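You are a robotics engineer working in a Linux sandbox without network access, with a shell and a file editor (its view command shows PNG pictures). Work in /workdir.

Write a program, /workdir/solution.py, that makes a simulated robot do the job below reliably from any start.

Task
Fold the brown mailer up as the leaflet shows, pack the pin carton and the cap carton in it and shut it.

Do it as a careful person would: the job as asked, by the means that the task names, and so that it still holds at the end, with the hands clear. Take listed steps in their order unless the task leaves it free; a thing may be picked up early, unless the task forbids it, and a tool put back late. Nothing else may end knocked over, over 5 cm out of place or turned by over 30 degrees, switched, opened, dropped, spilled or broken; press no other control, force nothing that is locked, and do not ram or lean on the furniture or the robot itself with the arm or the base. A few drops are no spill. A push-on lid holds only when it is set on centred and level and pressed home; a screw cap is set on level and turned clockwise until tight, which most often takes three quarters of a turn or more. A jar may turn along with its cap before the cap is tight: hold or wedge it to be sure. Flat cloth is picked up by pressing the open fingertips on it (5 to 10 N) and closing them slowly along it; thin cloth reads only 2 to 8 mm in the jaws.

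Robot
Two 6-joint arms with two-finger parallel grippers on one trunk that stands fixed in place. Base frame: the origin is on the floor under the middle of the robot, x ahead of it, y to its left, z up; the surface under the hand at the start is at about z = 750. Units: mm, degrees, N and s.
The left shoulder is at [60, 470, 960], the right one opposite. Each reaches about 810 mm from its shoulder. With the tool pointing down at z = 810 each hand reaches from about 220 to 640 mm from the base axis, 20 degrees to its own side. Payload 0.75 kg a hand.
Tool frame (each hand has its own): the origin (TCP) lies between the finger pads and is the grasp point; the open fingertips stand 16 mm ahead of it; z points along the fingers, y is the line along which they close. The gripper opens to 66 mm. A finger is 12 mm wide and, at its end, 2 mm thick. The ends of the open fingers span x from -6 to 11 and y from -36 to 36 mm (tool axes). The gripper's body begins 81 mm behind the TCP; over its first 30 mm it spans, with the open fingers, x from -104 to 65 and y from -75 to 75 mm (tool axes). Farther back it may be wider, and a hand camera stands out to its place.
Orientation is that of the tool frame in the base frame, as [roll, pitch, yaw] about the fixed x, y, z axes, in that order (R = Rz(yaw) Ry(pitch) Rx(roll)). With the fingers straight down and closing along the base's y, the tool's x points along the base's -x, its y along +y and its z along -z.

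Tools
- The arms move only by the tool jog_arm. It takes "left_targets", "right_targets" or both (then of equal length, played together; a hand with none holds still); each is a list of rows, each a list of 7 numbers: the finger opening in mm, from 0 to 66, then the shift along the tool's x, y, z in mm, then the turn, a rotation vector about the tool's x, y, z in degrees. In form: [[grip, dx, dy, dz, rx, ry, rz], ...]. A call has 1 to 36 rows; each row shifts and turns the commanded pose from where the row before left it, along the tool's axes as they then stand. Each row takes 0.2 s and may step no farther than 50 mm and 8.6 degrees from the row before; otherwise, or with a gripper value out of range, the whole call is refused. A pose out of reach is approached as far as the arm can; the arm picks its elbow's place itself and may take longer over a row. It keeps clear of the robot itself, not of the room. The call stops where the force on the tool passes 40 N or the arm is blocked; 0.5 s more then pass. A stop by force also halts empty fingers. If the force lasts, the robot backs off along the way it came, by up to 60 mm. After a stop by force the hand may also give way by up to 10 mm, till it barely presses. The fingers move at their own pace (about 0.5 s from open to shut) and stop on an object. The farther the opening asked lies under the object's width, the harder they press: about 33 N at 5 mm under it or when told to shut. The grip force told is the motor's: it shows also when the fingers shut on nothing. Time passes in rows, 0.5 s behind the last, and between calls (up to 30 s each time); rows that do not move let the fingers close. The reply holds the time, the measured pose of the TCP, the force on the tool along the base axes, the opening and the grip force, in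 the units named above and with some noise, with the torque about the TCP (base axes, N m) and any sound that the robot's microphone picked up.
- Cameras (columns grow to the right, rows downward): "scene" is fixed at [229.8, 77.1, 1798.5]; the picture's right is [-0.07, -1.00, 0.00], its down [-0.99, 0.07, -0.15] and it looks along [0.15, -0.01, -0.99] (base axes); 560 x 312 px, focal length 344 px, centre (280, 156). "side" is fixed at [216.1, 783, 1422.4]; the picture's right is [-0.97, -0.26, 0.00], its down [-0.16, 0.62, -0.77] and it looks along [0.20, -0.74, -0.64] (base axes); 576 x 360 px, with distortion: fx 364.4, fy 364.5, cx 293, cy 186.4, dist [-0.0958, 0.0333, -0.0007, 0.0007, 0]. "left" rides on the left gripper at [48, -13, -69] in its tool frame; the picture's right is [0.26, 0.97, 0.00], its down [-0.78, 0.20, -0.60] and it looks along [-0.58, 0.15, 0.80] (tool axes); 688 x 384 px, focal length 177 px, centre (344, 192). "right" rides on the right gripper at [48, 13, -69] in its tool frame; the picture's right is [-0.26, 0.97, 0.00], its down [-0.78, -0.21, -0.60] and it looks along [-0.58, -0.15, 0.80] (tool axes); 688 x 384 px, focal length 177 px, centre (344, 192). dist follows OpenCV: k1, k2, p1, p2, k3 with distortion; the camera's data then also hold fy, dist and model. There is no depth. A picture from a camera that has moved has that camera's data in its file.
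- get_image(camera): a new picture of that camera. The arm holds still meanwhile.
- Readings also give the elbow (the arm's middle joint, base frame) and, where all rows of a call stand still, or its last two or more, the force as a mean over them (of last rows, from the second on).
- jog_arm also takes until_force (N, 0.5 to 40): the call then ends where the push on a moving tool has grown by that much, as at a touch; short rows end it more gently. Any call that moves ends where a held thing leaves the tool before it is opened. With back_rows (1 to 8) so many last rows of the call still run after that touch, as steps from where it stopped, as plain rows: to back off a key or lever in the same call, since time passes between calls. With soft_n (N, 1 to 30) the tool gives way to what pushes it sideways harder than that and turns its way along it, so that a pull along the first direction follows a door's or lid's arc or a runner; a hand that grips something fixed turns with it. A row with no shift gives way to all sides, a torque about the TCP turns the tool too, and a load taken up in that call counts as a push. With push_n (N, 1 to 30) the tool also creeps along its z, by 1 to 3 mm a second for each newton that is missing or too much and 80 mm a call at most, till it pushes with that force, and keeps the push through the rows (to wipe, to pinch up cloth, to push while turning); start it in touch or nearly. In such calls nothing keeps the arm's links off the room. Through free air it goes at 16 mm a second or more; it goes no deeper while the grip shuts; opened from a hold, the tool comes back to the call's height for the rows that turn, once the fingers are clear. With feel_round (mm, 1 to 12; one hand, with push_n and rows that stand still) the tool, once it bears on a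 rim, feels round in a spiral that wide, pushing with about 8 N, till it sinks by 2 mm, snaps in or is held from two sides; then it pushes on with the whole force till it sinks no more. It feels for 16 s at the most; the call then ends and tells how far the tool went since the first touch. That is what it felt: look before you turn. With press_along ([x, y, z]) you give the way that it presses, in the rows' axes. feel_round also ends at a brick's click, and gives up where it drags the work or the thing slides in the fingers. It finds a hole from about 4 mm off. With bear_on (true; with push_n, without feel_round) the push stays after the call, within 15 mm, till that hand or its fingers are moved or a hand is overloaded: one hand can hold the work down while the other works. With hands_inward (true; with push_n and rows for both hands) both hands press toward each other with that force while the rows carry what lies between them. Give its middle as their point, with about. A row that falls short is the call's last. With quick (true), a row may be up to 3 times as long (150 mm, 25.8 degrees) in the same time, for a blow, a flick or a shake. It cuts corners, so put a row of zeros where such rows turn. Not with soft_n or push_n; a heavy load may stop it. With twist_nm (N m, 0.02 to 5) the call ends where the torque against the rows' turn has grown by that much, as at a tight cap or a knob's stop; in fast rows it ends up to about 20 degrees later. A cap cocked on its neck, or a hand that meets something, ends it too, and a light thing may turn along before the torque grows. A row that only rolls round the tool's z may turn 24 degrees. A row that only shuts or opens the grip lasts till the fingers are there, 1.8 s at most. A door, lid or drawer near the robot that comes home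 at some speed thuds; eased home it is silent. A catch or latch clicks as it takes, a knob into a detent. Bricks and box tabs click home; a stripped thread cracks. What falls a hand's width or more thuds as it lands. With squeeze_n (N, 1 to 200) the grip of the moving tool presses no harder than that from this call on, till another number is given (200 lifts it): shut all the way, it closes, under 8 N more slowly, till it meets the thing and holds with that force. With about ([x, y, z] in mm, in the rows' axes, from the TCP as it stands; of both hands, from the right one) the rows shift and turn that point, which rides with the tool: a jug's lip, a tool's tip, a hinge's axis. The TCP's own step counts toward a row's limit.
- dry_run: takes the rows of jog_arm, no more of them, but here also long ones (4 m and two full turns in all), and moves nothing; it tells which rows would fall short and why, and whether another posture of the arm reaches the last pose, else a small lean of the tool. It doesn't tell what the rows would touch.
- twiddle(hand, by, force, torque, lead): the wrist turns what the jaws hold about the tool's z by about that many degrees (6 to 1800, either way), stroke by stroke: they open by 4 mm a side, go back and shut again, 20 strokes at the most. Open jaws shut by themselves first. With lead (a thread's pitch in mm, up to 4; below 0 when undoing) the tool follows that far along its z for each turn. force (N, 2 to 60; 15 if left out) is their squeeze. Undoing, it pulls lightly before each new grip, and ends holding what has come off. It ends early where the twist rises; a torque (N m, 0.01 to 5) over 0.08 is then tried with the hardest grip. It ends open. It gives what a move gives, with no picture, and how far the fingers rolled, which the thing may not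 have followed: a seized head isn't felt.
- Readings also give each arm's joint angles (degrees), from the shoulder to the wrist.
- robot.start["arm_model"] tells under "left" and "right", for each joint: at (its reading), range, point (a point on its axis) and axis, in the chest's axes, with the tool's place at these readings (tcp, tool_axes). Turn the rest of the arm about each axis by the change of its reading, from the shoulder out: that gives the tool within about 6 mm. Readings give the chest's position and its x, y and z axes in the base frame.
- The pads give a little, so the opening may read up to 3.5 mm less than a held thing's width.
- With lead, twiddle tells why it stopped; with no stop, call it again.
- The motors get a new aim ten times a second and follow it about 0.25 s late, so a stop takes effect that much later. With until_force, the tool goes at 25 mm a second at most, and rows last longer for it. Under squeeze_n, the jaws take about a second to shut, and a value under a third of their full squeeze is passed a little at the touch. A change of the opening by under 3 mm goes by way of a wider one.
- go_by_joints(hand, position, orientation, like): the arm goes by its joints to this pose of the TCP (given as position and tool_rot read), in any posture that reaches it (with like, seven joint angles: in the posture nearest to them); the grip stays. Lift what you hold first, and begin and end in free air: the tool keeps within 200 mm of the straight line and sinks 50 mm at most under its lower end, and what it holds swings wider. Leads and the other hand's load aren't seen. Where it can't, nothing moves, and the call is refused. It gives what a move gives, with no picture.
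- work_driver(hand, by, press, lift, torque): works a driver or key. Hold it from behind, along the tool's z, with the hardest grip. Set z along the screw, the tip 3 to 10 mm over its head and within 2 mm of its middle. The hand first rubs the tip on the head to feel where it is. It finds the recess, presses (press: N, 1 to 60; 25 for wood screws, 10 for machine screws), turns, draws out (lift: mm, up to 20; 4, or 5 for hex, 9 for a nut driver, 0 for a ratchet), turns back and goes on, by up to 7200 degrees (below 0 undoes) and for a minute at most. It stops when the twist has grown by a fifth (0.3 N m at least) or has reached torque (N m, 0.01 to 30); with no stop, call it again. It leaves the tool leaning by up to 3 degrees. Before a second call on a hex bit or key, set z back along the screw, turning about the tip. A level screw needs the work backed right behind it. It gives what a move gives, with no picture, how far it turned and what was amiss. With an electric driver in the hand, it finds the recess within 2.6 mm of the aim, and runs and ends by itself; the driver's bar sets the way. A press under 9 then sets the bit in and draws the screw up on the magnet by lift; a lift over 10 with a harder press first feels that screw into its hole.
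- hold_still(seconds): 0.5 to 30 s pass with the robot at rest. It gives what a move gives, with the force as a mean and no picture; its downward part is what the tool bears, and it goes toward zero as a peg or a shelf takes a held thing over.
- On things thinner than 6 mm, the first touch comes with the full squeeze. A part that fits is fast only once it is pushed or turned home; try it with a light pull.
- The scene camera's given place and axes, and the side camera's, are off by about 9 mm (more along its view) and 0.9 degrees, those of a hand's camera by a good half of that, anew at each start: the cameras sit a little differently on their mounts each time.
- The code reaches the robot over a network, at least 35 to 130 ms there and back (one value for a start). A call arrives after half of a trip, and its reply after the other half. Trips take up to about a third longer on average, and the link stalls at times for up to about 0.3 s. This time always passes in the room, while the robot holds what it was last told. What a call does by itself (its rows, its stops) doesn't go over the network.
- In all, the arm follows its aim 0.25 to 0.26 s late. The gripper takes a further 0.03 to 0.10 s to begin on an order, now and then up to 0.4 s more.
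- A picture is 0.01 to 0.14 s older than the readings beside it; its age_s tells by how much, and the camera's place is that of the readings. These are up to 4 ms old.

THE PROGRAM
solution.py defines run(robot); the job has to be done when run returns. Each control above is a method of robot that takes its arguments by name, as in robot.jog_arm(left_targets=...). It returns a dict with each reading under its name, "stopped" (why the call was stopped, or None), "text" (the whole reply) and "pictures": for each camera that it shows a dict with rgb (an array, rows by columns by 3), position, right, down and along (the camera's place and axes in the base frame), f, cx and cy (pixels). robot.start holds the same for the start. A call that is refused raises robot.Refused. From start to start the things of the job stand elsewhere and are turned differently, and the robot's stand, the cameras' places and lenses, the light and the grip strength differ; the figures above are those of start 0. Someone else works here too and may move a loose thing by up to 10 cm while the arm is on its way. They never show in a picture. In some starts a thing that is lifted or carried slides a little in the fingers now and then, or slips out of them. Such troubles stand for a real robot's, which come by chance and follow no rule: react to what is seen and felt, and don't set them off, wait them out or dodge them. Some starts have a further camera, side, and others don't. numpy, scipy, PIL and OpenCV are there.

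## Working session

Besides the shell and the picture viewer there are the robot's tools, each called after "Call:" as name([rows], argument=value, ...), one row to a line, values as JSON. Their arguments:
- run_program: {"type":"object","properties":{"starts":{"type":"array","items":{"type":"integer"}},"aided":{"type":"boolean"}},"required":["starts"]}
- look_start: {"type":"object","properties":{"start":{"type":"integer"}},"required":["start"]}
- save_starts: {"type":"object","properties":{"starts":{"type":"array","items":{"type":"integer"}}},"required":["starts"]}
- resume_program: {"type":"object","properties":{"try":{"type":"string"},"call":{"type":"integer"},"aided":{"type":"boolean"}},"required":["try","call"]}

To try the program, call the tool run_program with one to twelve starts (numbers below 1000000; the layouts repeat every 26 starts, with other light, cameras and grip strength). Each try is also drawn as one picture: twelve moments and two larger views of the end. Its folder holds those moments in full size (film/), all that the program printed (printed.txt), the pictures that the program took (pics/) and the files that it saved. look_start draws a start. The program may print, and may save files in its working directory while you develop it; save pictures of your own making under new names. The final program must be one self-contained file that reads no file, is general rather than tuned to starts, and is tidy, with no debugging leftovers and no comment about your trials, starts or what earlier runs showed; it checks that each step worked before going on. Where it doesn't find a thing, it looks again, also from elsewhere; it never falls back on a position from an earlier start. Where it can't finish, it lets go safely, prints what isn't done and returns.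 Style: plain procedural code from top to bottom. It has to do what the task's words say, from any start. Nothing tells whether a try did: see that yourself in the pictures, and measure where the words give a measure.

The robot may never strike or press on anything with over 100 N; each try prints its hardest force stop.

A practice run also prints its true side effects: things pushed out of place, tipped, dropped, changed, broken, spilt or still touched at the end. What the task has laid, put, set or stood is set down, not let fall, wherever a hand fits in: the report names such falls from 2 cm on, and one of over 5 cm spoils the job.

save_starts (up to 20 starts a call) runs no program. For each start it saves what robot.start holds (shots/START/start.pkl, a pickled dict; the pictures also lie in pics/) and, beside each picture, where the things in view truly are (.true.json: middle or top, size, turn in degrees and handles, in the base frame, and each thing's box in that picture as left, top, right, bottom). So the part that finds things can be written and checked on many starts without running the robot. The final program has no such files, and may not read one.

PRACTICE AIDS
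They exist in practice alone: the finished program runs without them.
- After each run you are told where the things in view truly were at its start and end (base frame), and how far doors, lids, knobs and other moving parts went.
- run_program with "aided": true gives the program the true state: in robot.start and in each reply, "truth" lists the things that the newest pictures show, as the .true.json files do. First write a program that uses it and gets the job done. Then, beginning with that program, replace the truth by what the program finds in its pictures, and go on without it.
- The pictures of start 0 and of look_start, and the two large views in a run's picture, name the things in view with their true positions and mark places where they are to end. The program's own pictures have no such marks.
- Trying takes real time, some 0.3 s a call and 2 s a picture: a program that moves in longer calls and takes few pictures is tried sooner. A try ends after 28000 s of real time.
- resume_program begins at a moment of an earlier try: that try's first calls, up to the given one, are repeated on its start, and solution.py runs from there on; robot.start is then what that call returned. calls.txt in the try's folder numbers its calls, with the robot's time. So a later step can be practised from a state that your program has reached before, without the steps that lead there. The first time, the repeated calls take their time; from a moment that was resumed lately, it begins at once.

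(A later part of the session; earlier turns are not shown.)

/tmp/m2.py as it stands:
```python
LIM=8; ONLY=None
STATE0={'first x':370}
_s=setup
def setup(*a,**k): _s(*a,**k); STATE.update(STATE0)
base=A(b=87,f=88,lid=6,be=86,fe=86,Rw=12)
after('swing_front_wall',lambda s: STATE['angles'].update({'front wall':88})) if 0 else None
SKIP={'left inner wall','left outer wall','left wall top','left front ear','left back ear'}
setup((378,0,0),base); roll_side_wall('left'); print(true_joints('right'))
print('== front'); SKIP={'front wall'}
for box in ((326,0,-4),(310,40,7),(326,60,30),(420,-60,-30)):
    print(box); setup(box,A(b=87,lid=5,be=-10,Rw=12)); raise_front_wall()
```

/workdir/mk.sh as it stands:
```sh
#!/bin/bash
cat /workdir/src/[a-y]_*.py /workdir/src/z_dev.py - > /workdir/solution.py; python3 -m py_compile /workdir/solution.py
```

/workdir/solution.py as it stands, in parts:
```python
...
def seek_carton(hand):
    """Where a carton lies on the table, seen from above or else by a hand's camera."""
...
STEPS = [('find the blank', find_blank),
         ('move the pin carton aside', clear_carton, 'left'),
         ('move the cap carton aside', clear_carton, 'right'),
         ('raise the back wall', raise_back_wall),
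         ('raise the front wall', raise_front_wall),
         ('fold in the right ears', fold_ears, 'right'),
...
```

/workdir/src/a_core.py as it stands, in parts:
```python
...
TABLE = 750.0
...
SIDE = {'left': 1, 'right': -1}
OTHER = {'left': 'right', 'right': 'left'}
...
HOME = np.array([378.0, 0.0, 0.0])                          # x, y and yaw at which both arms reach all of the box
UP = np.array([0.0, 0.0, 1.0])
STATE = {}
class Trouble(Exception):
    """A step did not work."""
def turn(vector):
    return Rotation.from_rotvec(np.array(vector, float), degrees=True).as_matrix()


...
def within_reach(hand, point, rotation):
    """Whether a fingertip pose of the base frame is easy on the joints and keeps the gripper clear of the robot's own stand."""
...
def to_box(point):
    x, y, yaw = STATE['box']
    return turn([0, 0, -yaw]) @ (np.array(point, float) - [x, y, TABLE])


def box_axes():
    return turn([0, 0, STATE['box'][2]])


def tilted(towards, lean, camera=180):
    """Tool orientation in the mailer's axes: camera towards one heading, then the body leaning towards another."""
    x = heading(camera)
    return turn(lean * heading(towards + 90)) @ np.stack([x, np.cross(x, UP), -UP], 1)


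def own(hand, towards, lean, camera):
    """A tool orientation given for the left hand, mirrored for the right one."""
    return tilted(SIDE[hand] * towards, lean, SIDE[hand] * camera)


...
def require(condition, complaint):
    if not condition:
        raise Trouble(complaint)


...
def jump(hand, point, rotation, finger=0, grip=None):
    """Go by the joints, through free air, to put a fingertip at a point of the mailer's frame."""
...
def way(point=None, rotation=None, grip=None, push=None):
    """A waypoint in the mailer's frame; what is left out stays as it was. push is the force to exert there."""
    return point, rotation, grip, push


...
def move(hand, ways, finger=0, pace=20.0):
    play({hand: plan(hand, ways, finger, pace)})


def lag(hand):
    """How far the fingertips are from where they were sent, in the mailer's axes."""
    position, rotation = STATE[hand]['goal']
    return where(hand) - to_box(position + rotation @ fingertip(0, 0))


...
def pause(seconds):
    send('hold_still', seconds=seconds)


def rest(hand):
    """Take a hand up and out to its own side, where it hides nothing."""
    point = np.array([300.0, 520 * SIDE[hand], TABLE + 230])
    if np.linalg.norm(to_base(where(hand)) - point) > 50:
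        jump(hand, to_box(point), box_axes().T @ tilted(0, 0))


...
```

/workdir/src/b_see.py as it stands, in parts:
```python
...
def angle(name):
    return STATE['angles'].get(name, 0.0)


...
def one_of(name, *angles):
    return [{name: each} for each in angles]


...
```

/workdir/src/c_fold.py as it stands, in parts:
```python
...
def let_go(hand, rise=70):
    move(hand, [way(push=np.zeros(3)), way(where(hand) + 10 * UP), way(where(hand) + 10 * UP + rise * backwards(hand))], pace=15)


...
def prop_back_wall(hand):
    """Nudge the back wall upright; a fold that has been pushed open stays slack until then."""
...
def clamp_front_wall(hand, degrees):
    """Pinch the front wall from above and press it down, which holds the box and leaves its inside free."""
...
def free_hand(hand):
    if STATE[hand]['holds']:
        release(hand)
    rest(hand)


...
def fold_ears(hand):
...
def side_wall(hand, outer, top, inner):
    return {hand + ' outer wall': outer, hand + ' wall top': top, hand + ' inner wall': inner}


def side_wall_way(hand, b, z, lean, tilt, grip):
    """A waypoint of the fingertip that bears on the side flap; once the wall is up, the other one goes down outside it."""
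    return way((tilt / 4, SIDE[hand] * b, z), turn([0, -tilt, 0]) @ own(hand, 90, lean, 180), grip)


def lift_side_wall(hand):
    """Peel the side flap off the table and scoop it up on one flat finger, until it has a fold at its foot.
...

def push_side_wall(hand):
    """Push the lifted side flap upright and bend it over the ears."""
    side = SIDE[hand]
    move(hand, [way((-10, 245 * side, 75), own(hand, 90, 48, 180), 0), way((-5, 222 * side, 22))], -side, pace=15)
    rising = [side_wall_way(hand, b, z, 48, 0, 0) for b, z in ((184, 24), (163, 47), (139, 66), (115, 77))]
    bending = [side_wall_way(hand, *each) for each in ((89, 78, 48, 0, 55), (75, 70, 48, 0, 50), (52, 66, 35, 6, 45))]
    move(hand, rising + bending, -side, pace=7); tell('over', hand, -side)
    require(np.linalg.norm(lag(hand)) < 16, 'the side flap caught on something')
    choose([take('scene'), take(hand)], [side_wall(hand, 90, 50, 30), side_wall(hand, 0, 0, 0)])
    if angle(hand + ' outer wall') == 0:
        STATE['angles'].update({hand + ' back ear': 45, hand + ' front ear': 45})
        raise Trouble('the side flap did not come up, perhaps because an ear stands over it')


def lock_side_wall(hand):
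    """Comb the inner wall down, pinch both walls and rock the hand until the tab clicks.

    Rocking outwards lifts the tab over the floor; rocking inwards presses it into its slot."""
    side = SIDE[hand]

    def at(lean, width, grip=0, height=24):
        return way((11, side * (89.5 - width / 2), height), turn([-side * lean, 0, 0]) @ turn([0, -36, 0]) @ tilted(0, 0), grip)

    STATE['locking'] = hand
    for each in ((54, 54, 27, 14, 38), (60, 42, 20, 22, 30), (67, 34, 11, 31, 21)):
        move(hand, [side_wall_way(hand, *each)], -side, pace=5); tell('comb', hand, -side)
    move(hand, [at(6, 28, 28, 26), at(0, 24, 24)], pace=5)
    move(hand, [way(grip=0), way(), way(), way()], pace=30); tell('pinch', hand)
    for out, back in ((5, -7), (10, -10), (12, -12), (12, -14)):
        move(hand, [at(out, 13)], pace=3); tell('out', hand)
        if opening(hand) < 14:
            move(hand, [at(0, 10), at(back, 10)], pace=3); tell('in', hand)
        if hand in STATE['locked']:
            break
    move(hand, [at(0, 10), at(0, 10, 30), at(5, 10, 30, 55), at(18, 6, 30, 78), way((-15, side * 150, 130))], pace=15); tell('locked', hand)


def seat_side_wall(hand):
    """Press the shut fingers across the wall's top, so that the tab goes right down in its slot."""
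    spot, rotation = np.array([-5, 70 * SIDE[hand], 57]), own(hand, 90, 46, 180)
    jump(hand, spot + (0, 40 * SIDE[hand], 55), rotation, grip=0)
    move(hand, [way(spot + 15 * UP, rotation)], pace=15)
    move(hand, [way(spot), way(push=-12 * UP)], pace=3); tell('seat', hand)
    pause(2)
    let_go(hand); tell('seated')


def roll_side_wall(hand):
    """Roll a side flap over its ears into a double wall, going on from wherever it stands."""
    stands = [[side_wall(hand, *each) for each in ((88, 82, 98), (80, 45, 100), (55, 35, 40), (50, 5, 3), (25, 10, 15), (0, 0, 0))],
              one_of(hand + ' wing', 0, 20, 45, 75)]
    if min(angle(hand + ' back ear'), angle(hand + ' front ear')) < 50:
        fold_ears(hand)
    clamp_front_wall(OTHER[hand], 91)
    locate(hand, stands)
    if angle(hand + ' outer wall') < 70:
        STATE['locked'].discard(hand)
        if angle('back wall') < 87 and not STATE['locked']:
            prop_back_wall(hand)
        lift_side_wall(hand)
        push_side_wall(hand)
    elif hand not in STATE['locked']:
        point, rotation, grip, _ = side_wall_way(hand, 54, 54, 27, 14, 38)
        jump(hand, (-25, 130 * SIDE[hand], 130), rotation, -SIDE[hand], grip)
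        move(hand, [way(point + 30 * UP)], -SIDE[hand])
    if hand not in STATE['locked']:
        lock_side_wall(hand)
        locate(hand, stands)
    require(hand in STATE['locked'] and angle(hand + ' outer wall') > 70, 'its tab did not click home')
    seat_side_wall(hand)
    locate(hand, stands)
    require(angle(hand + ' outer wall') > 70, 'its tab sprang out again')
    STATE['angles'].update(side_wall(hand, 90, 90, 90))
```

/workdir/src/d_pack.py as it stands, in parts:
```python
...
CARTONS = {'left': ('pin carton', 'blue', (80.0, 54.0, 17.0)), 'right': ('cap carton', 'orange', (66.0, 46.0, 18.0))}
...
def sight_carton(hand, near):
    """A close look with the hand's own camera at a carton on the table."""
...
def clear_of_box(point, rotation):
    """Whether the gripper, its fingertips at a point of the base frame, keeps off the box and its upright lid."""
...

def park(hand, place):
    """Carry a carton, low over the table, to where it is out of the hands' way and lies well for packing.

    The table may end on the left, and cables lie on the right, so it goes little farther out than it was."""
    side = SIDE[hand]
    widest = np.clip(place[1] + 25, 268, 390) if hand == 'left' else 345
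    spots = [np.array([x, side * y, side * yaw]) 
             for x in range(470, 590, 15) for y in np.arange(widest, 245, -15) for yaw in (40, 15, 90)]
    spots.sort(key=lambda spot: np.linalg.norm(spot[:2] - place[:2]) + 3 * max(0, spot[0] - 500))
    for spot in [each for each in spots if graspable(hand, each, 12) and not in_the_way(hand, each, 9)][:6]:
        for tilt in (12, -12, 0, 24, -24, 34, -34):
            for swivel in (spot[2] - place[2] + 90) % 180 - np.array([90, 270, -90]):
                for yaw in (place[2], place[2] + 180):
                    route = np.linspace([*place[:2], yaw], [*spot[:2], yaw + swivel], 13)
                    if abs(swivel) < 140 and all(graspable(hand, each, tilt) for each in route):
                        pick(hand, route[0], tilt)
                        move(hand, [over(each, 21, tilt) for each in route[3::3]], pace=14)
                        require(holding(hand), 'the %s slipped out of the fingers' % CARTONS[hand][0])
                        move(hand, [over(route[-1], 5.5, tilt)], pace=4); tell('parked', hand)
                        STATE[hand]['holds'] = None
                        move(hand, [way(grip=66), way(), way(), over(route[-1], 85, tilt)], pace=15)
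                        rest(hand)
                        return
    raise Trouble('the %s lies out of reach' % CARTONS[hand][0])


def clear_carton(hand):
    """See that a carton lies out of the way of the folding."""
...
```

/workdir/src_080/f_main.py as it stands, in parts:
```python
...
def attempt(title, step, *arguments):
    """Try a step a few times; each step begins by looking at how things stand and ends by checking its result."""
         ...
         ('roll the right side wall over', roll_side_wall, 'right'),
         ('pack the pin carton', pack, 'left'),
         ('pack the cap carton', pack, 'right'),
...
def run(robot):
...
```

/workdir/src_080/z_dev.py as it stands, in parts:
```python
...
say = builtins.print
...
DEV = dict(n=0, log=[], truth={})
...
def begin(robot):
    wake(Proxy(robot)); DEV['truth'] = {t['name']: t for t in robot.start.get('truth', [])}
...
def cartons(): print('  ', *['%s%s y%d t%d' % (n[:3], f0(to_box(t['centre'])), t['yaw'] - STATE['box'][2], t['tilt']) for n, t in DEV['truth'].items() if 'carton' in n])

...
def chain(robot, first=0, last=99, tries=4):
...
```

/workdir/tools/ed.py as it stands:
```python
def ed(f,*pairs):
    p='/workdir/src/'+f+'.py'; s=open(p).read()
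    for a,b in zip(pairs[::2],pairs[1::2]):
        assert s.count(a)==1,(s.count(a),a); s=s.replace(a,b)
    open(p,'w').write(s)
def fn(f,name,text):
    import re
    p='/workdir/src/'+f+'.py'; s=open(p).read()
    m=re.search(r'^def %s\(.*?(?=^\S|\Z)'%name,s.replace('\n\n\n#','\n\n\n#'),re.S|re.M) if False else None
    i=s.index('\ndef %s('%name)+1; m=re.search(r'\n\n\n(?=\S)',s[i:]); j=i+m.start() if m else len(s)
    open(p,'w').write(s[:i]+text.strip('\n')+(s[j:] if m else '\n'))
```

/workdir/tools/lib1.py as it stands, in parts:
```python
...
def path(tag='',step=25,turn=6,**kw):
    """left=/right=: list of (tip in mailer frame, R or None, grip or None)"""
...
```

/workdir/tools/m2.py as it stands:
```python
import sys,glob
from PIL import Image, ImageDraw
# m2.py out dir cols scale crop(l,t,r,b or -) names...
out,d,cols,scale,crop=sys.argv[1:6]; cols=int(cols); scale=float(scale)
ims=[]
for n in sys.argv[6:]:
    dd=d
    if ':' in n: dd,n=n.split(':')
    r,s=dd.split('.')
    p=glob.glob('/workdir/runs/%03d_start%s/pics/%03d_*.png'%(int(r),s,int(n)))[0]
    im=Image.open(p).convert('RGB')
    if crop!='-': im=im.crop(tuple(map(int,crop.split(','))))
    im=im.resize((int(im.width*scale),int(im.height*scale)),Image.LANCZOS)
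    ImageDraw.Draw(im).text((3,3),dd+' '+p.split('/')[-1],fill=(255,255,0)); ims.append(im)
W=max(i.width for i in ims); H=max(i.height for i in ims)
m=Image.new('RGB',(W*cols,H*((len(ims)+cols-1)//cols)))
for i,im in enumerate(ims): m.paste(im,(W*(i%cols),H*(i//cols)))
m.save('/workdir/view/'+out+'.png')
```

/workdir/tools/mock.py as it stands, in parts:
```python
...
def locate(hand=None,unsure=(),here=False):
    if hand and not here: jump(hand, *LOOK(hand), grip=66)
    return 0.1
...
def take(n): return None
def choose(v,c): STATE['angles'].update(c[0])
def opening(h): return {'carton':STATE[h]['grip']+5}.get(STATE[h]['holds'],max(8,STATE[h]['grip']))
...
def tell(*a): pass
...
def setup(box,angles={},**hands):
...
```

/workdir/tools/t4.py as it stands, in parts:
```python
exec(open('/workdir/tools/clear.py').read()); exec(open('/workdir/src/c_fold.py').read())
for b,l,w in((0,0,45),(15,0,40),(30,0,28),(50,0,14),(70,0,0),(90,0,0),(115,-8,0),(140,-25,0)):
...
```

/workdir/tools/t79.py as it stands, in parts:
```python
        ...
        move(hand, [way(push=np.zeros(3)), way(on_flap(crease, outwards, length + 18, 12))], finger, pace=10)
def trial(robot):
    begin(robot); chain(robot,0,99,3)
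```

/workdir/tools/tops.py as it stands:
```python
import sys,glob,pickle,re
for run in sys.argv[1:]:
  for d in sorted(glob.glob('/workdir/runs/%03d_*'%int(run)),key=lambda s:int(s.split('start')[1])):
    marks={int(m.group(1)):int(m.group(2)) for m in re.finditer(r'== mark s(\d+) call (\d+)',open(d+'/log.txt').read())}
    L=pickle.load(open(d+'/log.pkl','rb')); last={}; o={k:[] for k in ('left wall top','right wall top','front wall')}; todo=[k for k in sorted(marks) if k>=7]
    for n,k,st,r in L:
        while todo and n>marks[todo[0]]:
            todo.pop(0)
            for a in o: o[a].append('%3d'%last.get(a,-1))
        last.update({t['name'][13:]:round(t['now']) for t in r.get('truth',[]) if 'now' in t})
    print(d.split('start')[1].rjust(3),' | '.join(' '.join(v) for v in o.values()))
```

```bash
cd /workdir; for d in runs/08[01]_*; do echo -n "${d: -3}: "; ls $d/pics | grep png | sed 's/.png//' | awk -F_ '$1>225 && $1<520 && $2!="scene"{printf "%d%s ", $1-p, substr($2,1,1); p=$1}' | cut -c1-90; echo; done | grep -v '^$'; cat tools/mock.py
```

```text
500: 232l 4l 36l 16l 8l 13r 30r 11r 8r 7l 2l 4l 2l 7l 7l 2l 5r 2r 4r 2r 10r 2r 7r 7r 2r 11l 17l
501: 230r 13l 18l 4l 36l 11l 8l 13r 30r 11r 8r 7l 2l 4l 2l 7l 7l 2l 5r 2r 4r 2r 7r 7r 2r 11l 17
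502: 244l 4l 36l 14l 8l 13r 30r 15r 8r 7l 2l 4l 2l 7l 7l 2l 5r 2r 4r 2r 7r 7r 2r 11l 17l 11r 10
503: 232l 4l 36l 15l 8l 13r 41r 30r 14r 8r 7l 2l 4l 2l 7l 7l 2l 5r 2r 4r 2r 7r 7r 2r 11l 17l 11
504: 227l 19l 4l 36l 13l 8l 13r 30r 13r 8r 7l 2l 4l 2l 9l 2l 4l 2l 7l 7l 2l 5r 2r 4r 2r 7r 7r 2
505: 231l 4l 36l 14l 8l 13r 30r 13r 8r 7l 2l 4l 2l 7l 7l 2l 5r 2r 4r 2r 7r 7r 2r 11l 17l 11r 10
506: 226l 19l 4l 36l 16l 8l 13r 29r 13r 8r 7l 2l 4l 2l 7l 7l 2l 5r 2r 4r 2r 7r 7r 2r 11l 17l 11
507: 237r 13l 18l 4l 36l 15l 8l 13r 29r 15r 8r 7l 2l 4l 2l 7l 7l 2l 5r 2r 4r 2r 7r 7r 2r 11l 17
508: 231r 13l 18l 4l 36l 18l 17l 48l 35l 11l 8l 13r 30r 11r 8r 7l 2l 4l 2l 
509: 233l 4l 36l 13l 8l 13r 30r 14r 8r 7l 2l 4l 2l 7l 7l 2l 5r 2r 4r 2r 7r 7r 2r 11l 17l 11r 10
510: 226l 19l 4l 36l 17l 8l 13r 30r 15r 8r 7l 2l 4l 2l 7l 7l 2l 5r 2r 4r 2r 7r 7r 2r 11l 17l 11
511: 230r 13l 18l 4l 36l 14l 8l 13r 30r 13r 8r 7l 2l 4l 2l 7l 7l 2l 5r 2r 4r 2r 7r 7r 2r 11l 17
512: 236l 4l 36l 14l 8l 13r 30r 16r 8r 7l 2l 4l 2l 7l 7l 2l 5r 2r 4r 2r 7r 7r 2r 11l 17l 11r 10
513: 232l 4l 36l 13l 8l 13r 31r 11r 8r 7l 2l 4l 2l 7l 7l 2l 5r 2r 4r 2r 7r 7r 2r 11l 17l 11r 10
514: 231l 4l 36l 11l 8l 29r 29r 13r 8r 7l 2l 4l 2l 7l 7l 2l 5r 2r 4r 2r 9r 2r 4r 2r 7r 7r 2r 11
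515: 230l 19l 4l 36l 13l 8l 13r 30r 16r 8r 7l 2l 4l 2l 7l 7l 2l 5r 2r 4r 2r 9r 2r 4r 2r 8r 7r 2
516: 233l 4l 36l 11l 8l 13r 30r 14r 8r 7l 2l 4l 2l 7l 7l 2l 5r 2r 4r 2r 7r 7r 2r 11l 17l 11r 10
517: 233l 4l 36l 14l 8l 13r 29r 13r 8r 7l 2l 4l 2l 7l 7l 2l 5r 2r 4r 2r 10r 2r 7r 7r 2r 11l 17l
518: 227l 19l 4l 36l 17l 8l 13r 41r 30r 11r 8r 7l 2l 4l 2l 7l 7l 2l 5r 2r 4r 2r 7r 7r 2r 11l 17
519: 243l 4l 36l 16l 8l 13r 29r 11r 8r 7l 2l 4l 2l 7l 7l 2l 5r 2r 4r 2r 7r 7r 2r 11l 17l 
520: 227l 19l 4l 31l 36l 19l 8l 13r 29r 14r 8r 7l 2l 4l 2l 7l 7l 2l 5r 2r 4r 2r 7r 7r 2r 11l 17
521: 245r 18r 14l 18l 4l 36l 11l 8l 13r 30r 15r 8r 7l 2l 4l 2l 7l 7l 2l 5r 2r 4r 2r 7r 7r 2r 9r
522: 228l 19l 4l 36l 13l 8l 13r 29r 13r 8r 7l 2l 4l 2l 8l 7l 2l 5r 2r 4r 2r 7r 7r 2r 11l 17l 11
523: 
import sys,glob,traceback
from scipy.spatial import cKDTree
exec(open('/workdir/tools/clear.py').read())
for f in sorted(glob.glob('/workdir/src/[c-y]_*.py')): exec(compile(open(f).read(),f,'exec'))
class Fake:
    Refused=RuntimeError
    def rep(s): return dict(stopped=None,text='',**{h+'_grip_width':max(1.8,STATE[h]['grip']) for h in SIDE},**{h+'_ft_force':[0,0,0] for h in SIDE})
    def __getattr__(s,k): return lambda **kw: s.rep()
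def locate(hand=None,unsure=(),here=False):
    if hand and not here: jump(hand, *LOOK(hand), grip=66)
    return 0.1
LOOK=lambda hand:((10, 225 * SIDE[hand], 200), own(hand, 90, 50, 90))
def take(n): return None
def choose(v,c): STATE['angles'].update(c[0])
def opening(h): return {'carton':STATE[h]['grip']+5}.get(STATE[h]['holds'],max(8,STATE[h]['grip']))
def holding(h): return True
def after(name,fn):
    f=globals()[name]
    def g(*a):
        r=f(*a); fn(*a); return r
    globals()[name]=g
def lock_fix(h): STATE['locked'].add(h)
after('lock_side_wall',lock_fix)
after('swing_front_wall',lambda *a: STATE['angles'].update({'front wall':88}))
FOOT=[]
def true_joints(h): return inverse(h,*STATE[h]['goal'])
def tell(*a): pass
def f0(*a): return ''
pic=mark=tell
BOD={}
def pts(hand,p,R,g):
    g=int(round(g/4)*4)
    if g not in BOD: BOD[g]={k:v[::2] for k,v in body(g).items()}
    B={k:v@R.T+p for k,v in BOD[g].items()}
    P=forward(hand,inverse(hand,p,R))[2]; ball=np.vstack([np.eye(3),-np.eye(3)])*35
    B['arm']=(np.linspace(P[3],P[2],8)[:,None]+ball).reshape(-1,3)
    return {k:(v-[*STATE['box'][:2],TABLE])@box_axes() for k,v in B.items()}
ONLY=None; LIM=8; SKIP=set()
def DEVHOOK(hand,st,finger):
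    arm=STATE[hand]; kind='move'
    if finger is None:
        kind='JUMP'; q0=true_joints(hand); S=[(*forward(hand,q0+(st-q0)*t)[:2],arm['grip']) for t in np.linspace(0,1,14)]
    else: S=[s[:3] for s in st][::max(1,len(st)//14)]+[st[-1][:3]]
    o=OTHER[hand]; T=cKDTree(np.vstack(list(pts(o,*STATE[o]['goal'],STATE[o]['grip']).values())))
    poses=panel_poses(STATE['angles']); hit={}; qs=[]
    for i,(p,R,g) in enumerate(S):
        qs.append(inverse(hand,p,R))
        for k,P in pts(hand,p,R,g).items():
            low=P[P[:,2]<28]; FOOT.append((low@box_axes().T)[:,:2]+STATE['box'][:2])
            def note(n,d,lim):
                key=(k[0] if k[0] in 'tf' else k)+'/'+n
                if d<lim and d<hit.get(key,(99,))[0]: hit[key]=(d,i)
            if k[0] not in'tf' or kind=='JUMP': note('table',P[:,2].min(),LIM)
            W=P@box_axes().T+[*STATE['box'][:2],0]; note('robot',np.hypot(np.maximum(W[:,0]-180,0),np.maximum(W[:,2]-105,0)).min(),32)
            note('OTHER',T.query(P)[0].min(),25)
            for n,ol in OUTLINES.items():
                if poses[n][0][2,2]>.999 and abs(poses[n][1][2])<1 or n in SKIP: continue
                note(n.replace('left ','L').replace('right ','R'),plate_dist((P-poses[n][1])@poses[n][0],ol).min(),LIM if kind=='move' else 20)
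    qs=np.array(qs); w=[]
    if qs[:,2].min()<35: w.append('q3=%d'%qs[:,2].min())
    if abs(qs[:,3]).max()>158: w.append('q5=%d'%abs(qs[:,3]).max())
    if qs[:,4].min()<16 or qs[:,4].max()>112: w.append('q6=%d..%d'%(qs[:,4].min(),qs[:,4].max()))
    if abs(qs[:,5]).max()>158: w.append('q7=%d'%abs(qs[:,5]).max())
    fr=[f for f in traceback.extract_stack() if '/src/' in f.filename]
    if ONLY and kind!=ONLY: hit={k:v for k,v in hit.items() if k.split('/')[1] in('robot','OTHER')}
    if hit or w: print('>'.join('%s:%d'%(f.name,f.lineno) for f in fr[-2:]),hand[0],kind,*w,'; '.join('%s %d@%d'%(k,*v) for k,v in hit.items()))
def setup(box,angles={},**hands):
    STATE.clear(); STATE.update(robot=Fake(),box=np.zeros(3),angles=dict(angles),locking=None,locked=set())
    for h in SIDE:
        R=tilted(0,0); g=(to_base((300,520*SIDE[h],230))-R@fingertip(0,0),R)
        STATE[h]=dict(offsets=np.zeros(6),aim=g,goal=g,grip=66.,push=np.zeros(3),holds=None)
    STATE['box']=np.array(box,float)
    for h,(p,R,g) in hands.items():
        R=box_axes()@R; G=(to_base(p)-R@fingertip(0,g),R); STATE[h].update(aim=G,goal=G,grip=g)
    STATE['reply']=STATE['robot'].rep()
exec(sys.stdin.read())
```

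```bash
cd /workdir; python3 tools/tops.py 72 77 | cut -c1-70; grep -h " seat [lr]" runs/07[279]_*/log.txt | sed -E 's/.*seat ([lr])\(([^)]*)\) e\([^)]*\) F\(([^)]*)\).*/\1 \2 F \3/' | awk '{printf "%s%s/%s/F%s ", $1,$3,$4,$8}'; echo; sed -n 248,276p runs/081_start519/calls.txt | awk '{printf "%s:%s%s ", $1,$2,substr($4,1,2)}'; 
python3 - <<'E'
import glob,os,subprocess
names=[]
for s in (519,516,517):
    d='/workdir/runs/081_start%d'%s
    ns=[(int(os.path.basename(p)[:3]),os.path.basename(p)[4]) for p in sorted(glob.glob(d+'/pics/*.png')) if 'scene' not in p and 'side' not in p]
    i=[k for k in range(1,len(ns)) if ns[k][0]-ns[k-1][0]==8 and ns[k][1]=='l' and ns[k][0]>250][0]
    names+=['81.%d:%d'%(s,ns[i-1][0]),'81.%d:%d'%(s,ns[i][0])]
subprocess.run(['python3','tools/m2.py','a','81.519','6','2.6','298,15,400,125']+names)
E
```

```text
 24  95  95  95  95  94  94  92 |   0  95  95  95  94  92  92 |  89  8
 25  90  90  90  90  90  89  88 |   0  95  95  95  94  92  91 |  89  8
 27  95  94  94  94  93  94  92 |   0  95  95  95  94  92  92 |  89  8
 29  94 |   0 |  89
 31  95  95  95  95  94  94  92 |   0  95  95  95  94  93  92 |  89  9
 33  91  90  90  90  90  93  92 |   0  95  95  95  94  92  92 |  88  8
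 36  95  95  95  94  94  94  93 |   0  95  95  95  94  93  93 |  89  8
 38  94  94  94  94  93  94  92 |   0  94  94  94  94  92  92 |  88  8
 39  95  95  95  95  94  93  92 |   0  95  95  95  94  93  92 |  89  8
 40  90  90  90  90  90  90  90 |   0  94  94  94  94  93  92 |  88  8
 43  95  95  94  94  94  94  92 |   0  93  93  93  94  93  92 |  88  9
 46  95  94  94  94  94  94  92 |   0  95  95  95  94  93  92 |  89  8
 48  95  95  95  95  94  92  91 |   0  95  95  95  94  93  92 |  89  8
 49  94  94  94  94  92  93  91 |   0  89  89  89  90  89  89 |  88  8
 52  95 |   0 |  89
 55  84  84  84  84  83  84  83 |   0  85  85  85  86  84  84 |  89  8
 56  95  95  95  95  94  94  93 |   0  94  94  94  94  93  93 |  89  8
 61  95  95  95  95  94  94  93 |   0  95  95  95  94  92  92 |  89  8
 62  95  95  95  95  94  94  93 |   0  95  95  95  94  92  92 |  88  8
 64  95  95  95  94  93  93  92 |   0  95  95  95  94  93  92 |  89  8
 65  88  88  88  88  88  89  88 |   0  95  95  94  94  92  92 |  89  8
 66  95  95  95  95  94  94  93 |   0  90  90  90  93  92  92 |  88  8
 69  94  94  94  94  93  94  92 |   0  91  91  91  92  90  90 |  89  8
 70  93  92  92  92  92  92  92 |   0  95  95  95  94  92  92 |  89  8
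l69/59/F9 r-71/59/F11 l69/57/F8 r-71/58/F9 l70/59/F9 r-71/59/F13 l68/57/F12 l70/59/F9 r-70/58/F12 l70/58/F8 r-70/58/F11 l71/59/F11 r-70/58/F9 l70/60/F15 r-70/59/F13 l70/58/F10 r-70/59/F11 l70/58/F8 r-70/57/F9 l69/57/F10 r-70/58/F8 l72/61/F11 r-70/57/F10 l72/57/F10 r-70/58/F10 l69/58/F10 r-70/58/F8 l70/58/F9 l69/58/F8 r-69/59/F10 l69/58/F10 r-70/56/F8 l70/56/F8 r-71/59/F10 l71/58/F12 r-71/60/F12 l68/58/F11 r-70/59/F12 l70/58/F8 r-71/59/F13 l70/58/F11 r-70/57/F9 l70/59/F15 r-70/58/F10 l70/59/F8 r-71/57/F12 l71/59/F16 r-68/58/F14 l70/58/F11 r-72/59/F15 l70/62/F19 r-69/57/F9 l71/59/F15 r-70/58/F12 l71/57/F9 r-72/59/F13 l69/59/F14 r-70/59/F15 
248:656.1ge 249:658.5jo 250:660.8jo 251:662.5jo 252:663.9go 253:664.7go 254:667.3jo 255:669.1jo 256:670.8jo 257:673.2jo 258:676.0jo 259:679.0jo 260:683.2jo 261:691.2jo 262:691.3ge 263:691.4ge 264:695.5jo 265:697.3jo 266:700.0jo 267:702.6ho 268:705.4jo 269:708.8jo 270:708.9ge 271:709.0ge 272:713.9jo 273:717.5jo 274:717.6ge 275:720.4jo 276:720.5ge 
```

View /workdir/view/a.png

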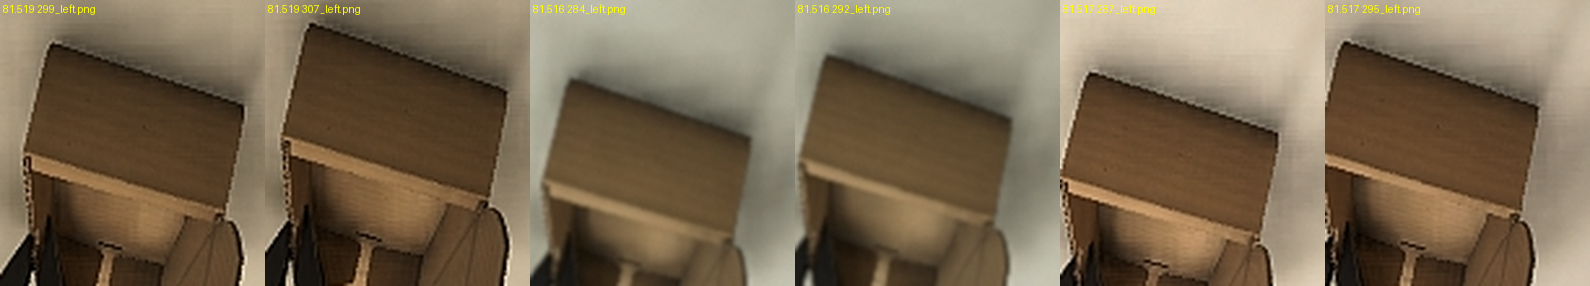

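```bash
cd /workdir
python3 - <<'E'
exec(open('/workdir/tools/ed.py').read())
fn('c_fold','push_side_wall','''
def push_side_wall(hand):
    """Push the lifted side flap upright and bend it over the ears."""
    side = SIDE[hand]
    move(hand, [way((-10, 245 * side, 75), own(hand, 90, 48, 180), 0), way((-5, 222 * side, 22))], -side, pace=15)
    rising = [side_wall_way(hand, b, z, 48, 0, 0) for b, z in ((184, 24), (163, 47), (139, 66), (115, 77))]
    bend_side_wall(hand, rising + [side_wall_way(hand, 89, 78, 48, 0, 55), side_wall_way(hand, 75, 70, 48, 0, 50)])


def return_side_wall(hand):
    """Stand a wall that has sprung open up again: the lower finger pushes it, while the upper one passes over its curl."""
    side = SIDE[hand]
    jump(hand, (-10, 200 * side, 130), own(hand, 90, 56, 180), -side, 66)
    move(hand, [side_wall_way(hand, 165, 70, 56, 0, 66)], -side, pace=15)
    bend_side_wall(hand, [side_wall_way(hand, *each) for each in ((110, 70, 56, 0, 66), (72, 78, 56, 0, 66), (58, 74, 48, 0, 58))])


def bend_side_wall(hand, approach):
    """End with one finger outside the upright wall and the other on the flap, over the inside of the box."""
    move(hand, approach + [side_wall_way(hand, 52, 66, 35, 6, 45)], -SIDE[hand], pace=7); tell('over', hand, -SIDE[hand])
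    require(np.linalg.norm(lag(hand)) < 16, 'the side flap caught on something')
    choose([take('scene'), take(hand)], [side_wall(hand, 90, 50, 30), side_wall(hand, 0, 0, 0)])
    if angle(hand + ' outer wall') == 0:
        STATE['angles'].update({hand + ' back ear': 45, hand + ' front ear': 45})
        raise Trouble('the side flap did not come up, perhaps because an ear stands over it')
''')
fn('c_fold','lock_side_wall','''
def lock_side_wall(hand):
    """Comb the inner wall down, pinch both walls and rock the hand until the tab clicks.

    Rocking outwards lifts the tab over the floor; rocking inwards presses it into its slot, so the fingers open while they lean in."""
    side = SIDE[hand]

    def at(lean, width, grip=0, height=24):
        return way((11, side * (89.5 - width / 2), height), turn([-side * lean, 0, 0]) @ turn([0, -36, 0]) @ tilted(0, 0), grip)

    STATE['locking'] = hand
    move(hand, [side_wall_way(hand, 54, 54, 27, 14, 38)], -side, pace=5); tell('comb', hand, -side)
    move(hand, [side_wall_way(hand, 60, 42, 20, 22, 30)], -side, pace=5); tell('comb', hand, -side)
    pause(5)
    move(hand, [side_wall_way(hand, 67, 34, 11, 31, 21)], -side, pace=5); tell('comb', hand, -side)
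    move(hand, [at(6, 28, 28, 26), at(0, 24, 24)], pace=5)
    move(hand, [way(grip=0), way(), way(), way()], pace=30); tell('pinch', hand)
    for out, back in ((5, -12), (9, -14), (12, -14), (12, -15)):
        move(hand, [at(out, 13)], pace=3); tell('out', hand)
        if opening(hand) < 14:
            move(hand, [at(0, 10), at(back, 10)], pace=3); tell('in', hand)
        if hand in STATE['locked']:
            break
    move(hand, [way(grip=26), way(), way()], pace=30)
    move(hand, [at(0, 10, 30), at(5, 10, 30, 55), at(18, 6, 30, 78), way((-15, side * 150, 130))], pace=15); tell('locked', hand)
''')
fn('c_fold','roll_side_wall','''
def side_wall_stands(hand):
    """Look at a side flap; tells whether its outer wall is upright."""
    shapes = ((88, 82, 98), (80, 45, 100), (52, 52, 62), (28, 48, 60), (48, 35, 8), (50, 5, 3), (25, 10, 15), (0, 0, 0))
    locate(hand, [[side_wall(hand, *each) for each in shapes], one_of(hand + ' wing', 0, 20, 45, 75)])
    return angle(hand + ' outer wall') > 70


def roll_side_wall(hand):
    """Roll a side flap over its ears into a double wall, going on from wherever it stands."""
    if min(angle(hand + ' back ear'), angle(hand + ' front ear')) < 50:
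        fold_ears(hand)
    clamp_front_wall(OTHER[hand], 91)
    if not side_wall_stands(hand):
        STATE['locked'].discard(hand)
        if angle('back wall') < 87 and not STATE['locked']:
            prop_back_wall(hand)
        if angle(hand + ' wall top') > 30:
            return_side_wall(hand)
        else:
            lift_side_wall(hand)
            push_side_wall(hand)
    elif hand not in STATE['locked']:
        point, rotation, grip, _ = side_wall_way(hand, 54, 54, 27, 14, 38)
        jump(hand, (-25, 130 * SIDE[hand], 130), rotation, -SIDE[hand], grip)
        move(hand, [way(point + 30 * UP)], -SIDE[hand])
    if hand not in STATE['locked']:
        lock_side_wall(hand)
        require(side_wall_stands(hand) and hand in STATE['locked'], 'its tab did not click home')
    seat_side_wall(hand)
    require(side_wall_stands(hand), 'its tab sprang out again')
    STATE['angles'].update(side_wall(hand, 90, 90, 90))


def check_side_walls():
    """The work on one side wall can shake the other loose, and once the cartons are in there is no room to roll it over again."""
    for hand in SIDE:
        free_hand(OTHER[hand])
        free_hand(hand)
        if not side_wall_stands(hand) or hand not in STATE['locked']:
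            roll_side_wall(hand)
            raise Trouble('the %s one had sprung open and was rolled over again' % hand)
        STATE['angles'].update(side_wall(hand, 90, 90, 90))
''')
ed('f_main',"""         ('pack the pin carton',""","""         ('see that both side walls hold', check_side_walls),
         ('pack the pin carton',""")
ed('d_pack','''def park(hand, place):
''','''def slide_carton(hand, place, towards):
    """Slide a carton that no grasp reaches some way towards a point, with the shut fingertips pressed on its top."""
    shift = np.array([*(towards - place[:2]), 0])
    shift *= min(1, 100 / np.linalg.norm(shift))
    top = np.array([*place[:2], TABLE + CARTONS[hand][2][2]])
    points = (top, top + 60 * UP, top + shift, top + shift + 60 * UP)
    postures = (own(hand, aside, lean, camera) for lean in (0, 15, 28, 40) for camera in (180, 135, 90, 45) for aside in range(0, 360, 30))
    rotation = next((each for each in postures
                     if all(within_reach(hand, point, each) and clear_of_box(point, each) for point in points)), None)
    require(rotation is not None, 'the %s lies out of reach' % CARTONS[hand][0])
    jump(hand, to_box(top + 60 * UP), box_axes().T @ rotation, grip=66)
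    seen = sight_carton(hand, place)
    require(np.linalg.norm(seen - place) < 20, 'the %s has moved' % CARTONS[hand][0])
    top[:2] = seen[:2]
    pull = 2 * box_axes().T @ shift / np.linalg.norm(shift)
    move(hand, [way(to_box(top + 10 * UP), grip=0)], pace=12)
    move(hand, [way(to_box(top), push=-6 * UP)], pace=3); tell('on top', hand)
    move(hand, [way(push=pull - 6 * UP), way(to_box(top + shift))], pace=5); tell('slid', hand)
    let_go(hand)
    rest(hand)


def park(hand, place):
''',
'''    The table may end on the left, and cables lie on the right, so it goes little farther out than it was."""''',
'''    The table may end on the left, and cables lie on the right, so it goes little farther out than it was.
    One that cannot be grasped where it lies is only slid nearer, for the next attempt."""''',
'''    raise Trouble('the %s lies out of reach' % CARTONS[hand][0])


def clear_carton''','''    slide_carton(hand, place, np.array([410, side * min(widest, 330)]))
    raise Trouble('the %s had to be slid within reach first' % CARTONS[hand][0])


def clear_carton''')
E
python3 tools/mock.py <<'E'
ONLY='JUMP'
for h in SIDE:
    A={'back wall':88,'front wall':88,'left back ear':85,'left front ear':85,'right back ear':85,'right front ear':85,**side_wall(h,52,52,62),**side_wall(OTHER[h],90,90,90)}
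    setup(HOME,A); print('--',h)
    clamp_front_wall(OTHER[h],91); locate(h)
    ONLY=None; return_side_wall(h); ONLY='JUMP'
    lock_side_wall(h)
E
nproc
```

```text
-- left
return_side_wall:398>bend_side_wall:403 l move t/Louter wall 0@14; t/Linner wall 1@20; f/Louter wall 0@16; f/Lwall top 0@17; f/Linner wall 0@18; t/Lback ear 0@20; t/Lfront ear 3@20
lock_side_wall:422 l move q6=15..16 
lock_side_wall:430 l move motor/OTHER 9@9; dummy/OTHER 19@9
lock_side_wall:428 l move dummy/OTHER 24@0; motor/OTHER 14@0
lock_side_wall:430 l move motor/OTHER 4@11; dummy/OTHER 14@11
lock_side_wall:428 l move dummy/OTHER 19@0; motor/OTHER 9@0
lock_side_wall:430 l move motor/OTHER 4@13; dummy/OTHER 14@13
lock_side_wall:428 l move dummy/OTHER 19@0; motor/OTHER 8@0
lock_side_wall:430 l move motor/OTHER 3@14; dummy/OTHER 12@14; rail/OTHER 23@14
lock_side_wall:433 l move rail/OTHER 23@0; dummy/OTHER 12@0; motor/OTHER 3@0
lock_side_wall:434 l move motor/OTHER 14@0; rail/OTHER 14@5
-- right
return_side_wall:398>bend_side_wall:403 r move t/Router wall 0@14; t/Rinner wall 1@20; f/Router wall 0@16; f/Rwall top 0@17; f/Rinner wall 0@18; t/Rback ear 0@20; t/Rfront ear 3@20
lock_side_wall:422 r move q6=15..16 
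lock_side_wall:430 r move motor/OTHER 9@9; dummy/OTHER 19@9
lock_side_wall:428 r move dummy/OTHER 24@0; motor/OTHER 14@0
lock_side_wall:430 r move motor/OTHER 4@11; dummy/OTHER 14@11
lock_side_wall:428 r move dummy/OTHER 19@0; motor/OTHER 8@0
lock_side_wall:430 r move motor/OTHER 4@14; dummy/OTHER 14@14
lock_side_wall:428 r move dummy/OTHER 19@0; motor/OTHER 8@0
lock_side_wall:430 r move motor/OTHER 3@14; dummy/OTHER 12@14; rail/OTHER 23@14
lock_side_wall:433 r move rail/OTHER 23@0; dummy/OTHER 12@0; motor/OTHER 3@0
lock_side_wall:434 r move motor/OTHER 14@0; rail/OTHER 14@5
2
```

```bash
cd /workdir; cat > /tmp/map.py <<'E'
import multiprocessing as mp
def DEVHOOK(*a): pass
def sight_carton(h,p): return np.array(p)
def lag(h): return np.zeros(3)
def cell(a):
    h,x,y,up=a; out=''
    for yaw in (10,55,100,145):
        setup((378,0,0),{'back wall':88} if up else {})
        try: park(h,np.array([x,y*SIDE[h],yaw],float)); out+='.'
        except Trouble as e: out+='s' if 'slid within' in str(e) else 'X' if 'lies out' in str(e) else 'E'
    return out
xs=(190,215,240,270,300,400,520,580,620,660); ys=(120,190,260,330,400,470,540)
with mp.Pool(4) as P:
  for h in SIDE:
    r=P.map(cell,[(h,x,y,0) for x in xs for y in ys]); print(h,ys)
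    for i,x in enumerate(xs): print(x,*r[i*len(ys):(i+1)*len(ys)])
E
time OMP_NUM_THREADS=1 OPENBLAS_NUM_THREADS=1 timeout 500 python3 tools/mock.py < /tmp/map.py
```

```text
left (120, 190, 260, 330, 400, 470, 540)
190 XXXX XXXX XXXX XXXX XXXX XXXX XXXX
215 .sss .sss .sss .sss .sss .sss .sss
240 .ss. .ss. .ss. .ss. .ss. .ss. .ss.
270 ..s. ..s. ..s. ..s. ..s. ..s. ..s.
300 .... .... .... .... .... .... ....
400 .... .... .... .... .... .... ....
520 .... .... .... .... .... .... ....
580 .s.. .... .... .... .... .... ....
620 .s.. .s.. .... .... .... .... ....
660 sss. .ss. .s.. .... .... ..s. ..s.
right (120, 190, 260, 330, 400, 470, 540)
190 XXXX XXXX XXXX XXXX XXXX XXXX XXXX
215 .sss .sss .sss .sss .sss .sss .sss
240 .ss. .ss. .ss. .ss. .ss. .ss. .ss.
270 ..s. ..s. ..s. ..s. ..s. ..s. ..s.
300 .... .... .... .... .... .... ....
400 .... .... .... .... .... .... ....
520 .... .... .... .... .... .... ....
580 ...s .... .... .... .... .... ....
620 ..ss ..s. .... .... .... .... ....
660 ..ss ..ss ..s. ..s. ..s. ..s. ....
real	1m43.811s
user	3m19.394s
sys	0m0.098s
```

```bash
cd /workdir; python3 - <<'E'
exec(open('/workdir/tools/ed.py').read())
ed('c_fold',"at(0, 24, 24)]","at(4, 24, 24)]","((5, -12), (9, -14), (12, -14), (12, -15))","((8, -8), (10, -10), (12, -10), (12, -11))")
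ed('d_pack','''    points = (top, top + 60 * UP, top + shift, top + shift + 60 * UP)
    postures = (own(hand, aside, lean, camera) for lean in (0, 15, 28, 40) for camera in (180, 135, 90, 45) for aside in range(0, 360, 30))
    rotation = next((each for each in postures
                     if all(within_reach(hand, point, each) and clear_of_box(point, each) for point in points)), None)
    require(rotation is not None, 'the %s lies out of reach' % CARTONS[hand][0])
    jump(hand, to_box(top + 60 * UP), box_axes().T @ rotation, grip=66)
''','''    postures = [own(hand, aside, lean, camera) for lean in (0, 15, 28, 40) for camera in (180, 90, 45) for aside in range(0, 360, 30)]
    easy = [each for each in postures if all(within_reach(hand, point, each) and clear_of_box(point, each)
                                             for end in (top, top + shift) for point in (end, end - 70 * each[:, 2]))]
    require(easy, 'the %s lies out of reach' % CARTONS[hand][0])
    jump(hand, to_box(top - 70 * easy[0][:, 2]), box_axes().T @ easy[0], grip=66)
''','''[way(to_box(top + 10 * UP), grip=0)]''','''[way(grip=0), way(), way(to_box(top + 10 * UP))]''')
E
python3 tools/mock.py <<'E'
ONLY='JUMP'
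def sight_carton(h,p): return np.array(p)
h='left'
A={'back wall':88,'front wall':88,'left back ear':85,'left front ear':85,'right back ear':85,'right front ear':85,**side_wall(h,52,52,62),**side_wall(OTHER[h],90,90,90)}
setup(HOME,A); clamp_front_wall(OTHER[h],91); locate(h); return_side_wall(h); lock_side_wall(h)
ONLY=None
for x,y in ((200,257),(207,400),(215,150),(237,257),(237,480),(270,300),(620,130),(660,300)):
    setup((378,0,0),{})
    try: slide_carton(h,np.array([x,y,54.]),np.array([410,300])); print(x,y,'ok')
    except Trouble as e: print(x,y,e)
E
```

```text
lock_side_wall:422 l move q6=15..16 
lock_side_wall:430 l move motor/OTHER 20@8
lock_side_wall:430 l move motor/OTHER 14@11
lock_side_wall:428 l move motor/OTHER 20@0
lock_side_wall:430 l move motor/OTHER 14@11
lock_side_wall:428 l move motor/OTHER 20@0
lock_side_wall:430 l move motor/OTHER 11@12; dummy/OTHER 22@12
lock_side_wall:433 l move dummy/OTHER 22@0; motor/OTHER 11@0
lock_side_wall:434 l move rail/OTHER 14@4
slide_carton:128 l move t/robot 15@9; f/robot 26@9
slide_carton:129 l move f/robot 26@0; t/robot 15@0
slide_carton:130 l move f/robot 26@0; t/robot 15@0
200 257 ok
slide_carton:128 l move t/robot 22@9
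slide_carton:129 l move t/robot 22@0
slide_carton:130 l move t/robot 22@0
207 400 ok
slide_carton:128 l move t/robot 30@9
slide_carton:129 l move t/robot 30@0
slide_carton:130 l move t/robot 30@0
215 150 ok
237 257 ok
237 480 ok
slide_carton:129 l move cam/robot 28@3
slide_carton:130 l move cam/robot 28@0
270 300 ok
620 130 ok
660 300 ok
```

```bash
cd /workdir; python3 - <<'E' > /tmp/trial.py
import re
s=open('/workdir/src/c_fold.py').read()
i=s.index('def lock_side_wall'); j=s.index('def seat_side_wall')
t=s[i:j].replace('def lock_side_wall','def bad_lock').replace('((8, -8), (10, -10), (12, -10), (12, -11))','((11, 11),)').replace('if opening(hand) < 14','if False')
print(t)
print('''
def trial(robot):
    begin(robot)
    c = np.array(DEV['truth']['brown mailer']['centre'][:2])
    mode = ''.join(m for p, m in (((378,11),'L'),((360,138),'P'),((370,-129),'R'),((371,30),'P'),((390,0),'RS'),((406,-31),'LS')) if np.abs(c-p).max() < 2)
    say('mode', mode)
    good = lock_side_wall; todo = {'left'} if 'L' in mode or 'P' in mode else {'right'} if 'R' in mode else set()
    def lock(hand):
        if hand in todo: todo.discard(hand); bad_lock(hand)
        else: good(hand)
    globals()['lock_side_wall'] = lock
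    def pretend():
        try: roll_side_wall('left')
        except Trouble as e:
            if todo: raise
            print('pretend', e)
        STATE['locked'].add('left'); STATE['angles'].update(side_wall('left', 90, 90, 90))
    if 'P' in mode: STEPS[7] = ('pretend', pretend)
    def slid(hand):
        locate(); p = seek_carton(hand); cartons(); slide_carton(hand, p, np.array([480, 320 * SIDE[hand]])); cartons(); clear_carton(hand)
    if 'S' in mode: STEPS[1] = ('slide', slid, 'left'); STEPS[2] = ('slide', slid, 'right')
    chain(robot, 0, 99, 6)
''')
E
./mk.sh < /tmp/trial.py; wc -l solution.py
```

```text
1767 solution.py
```

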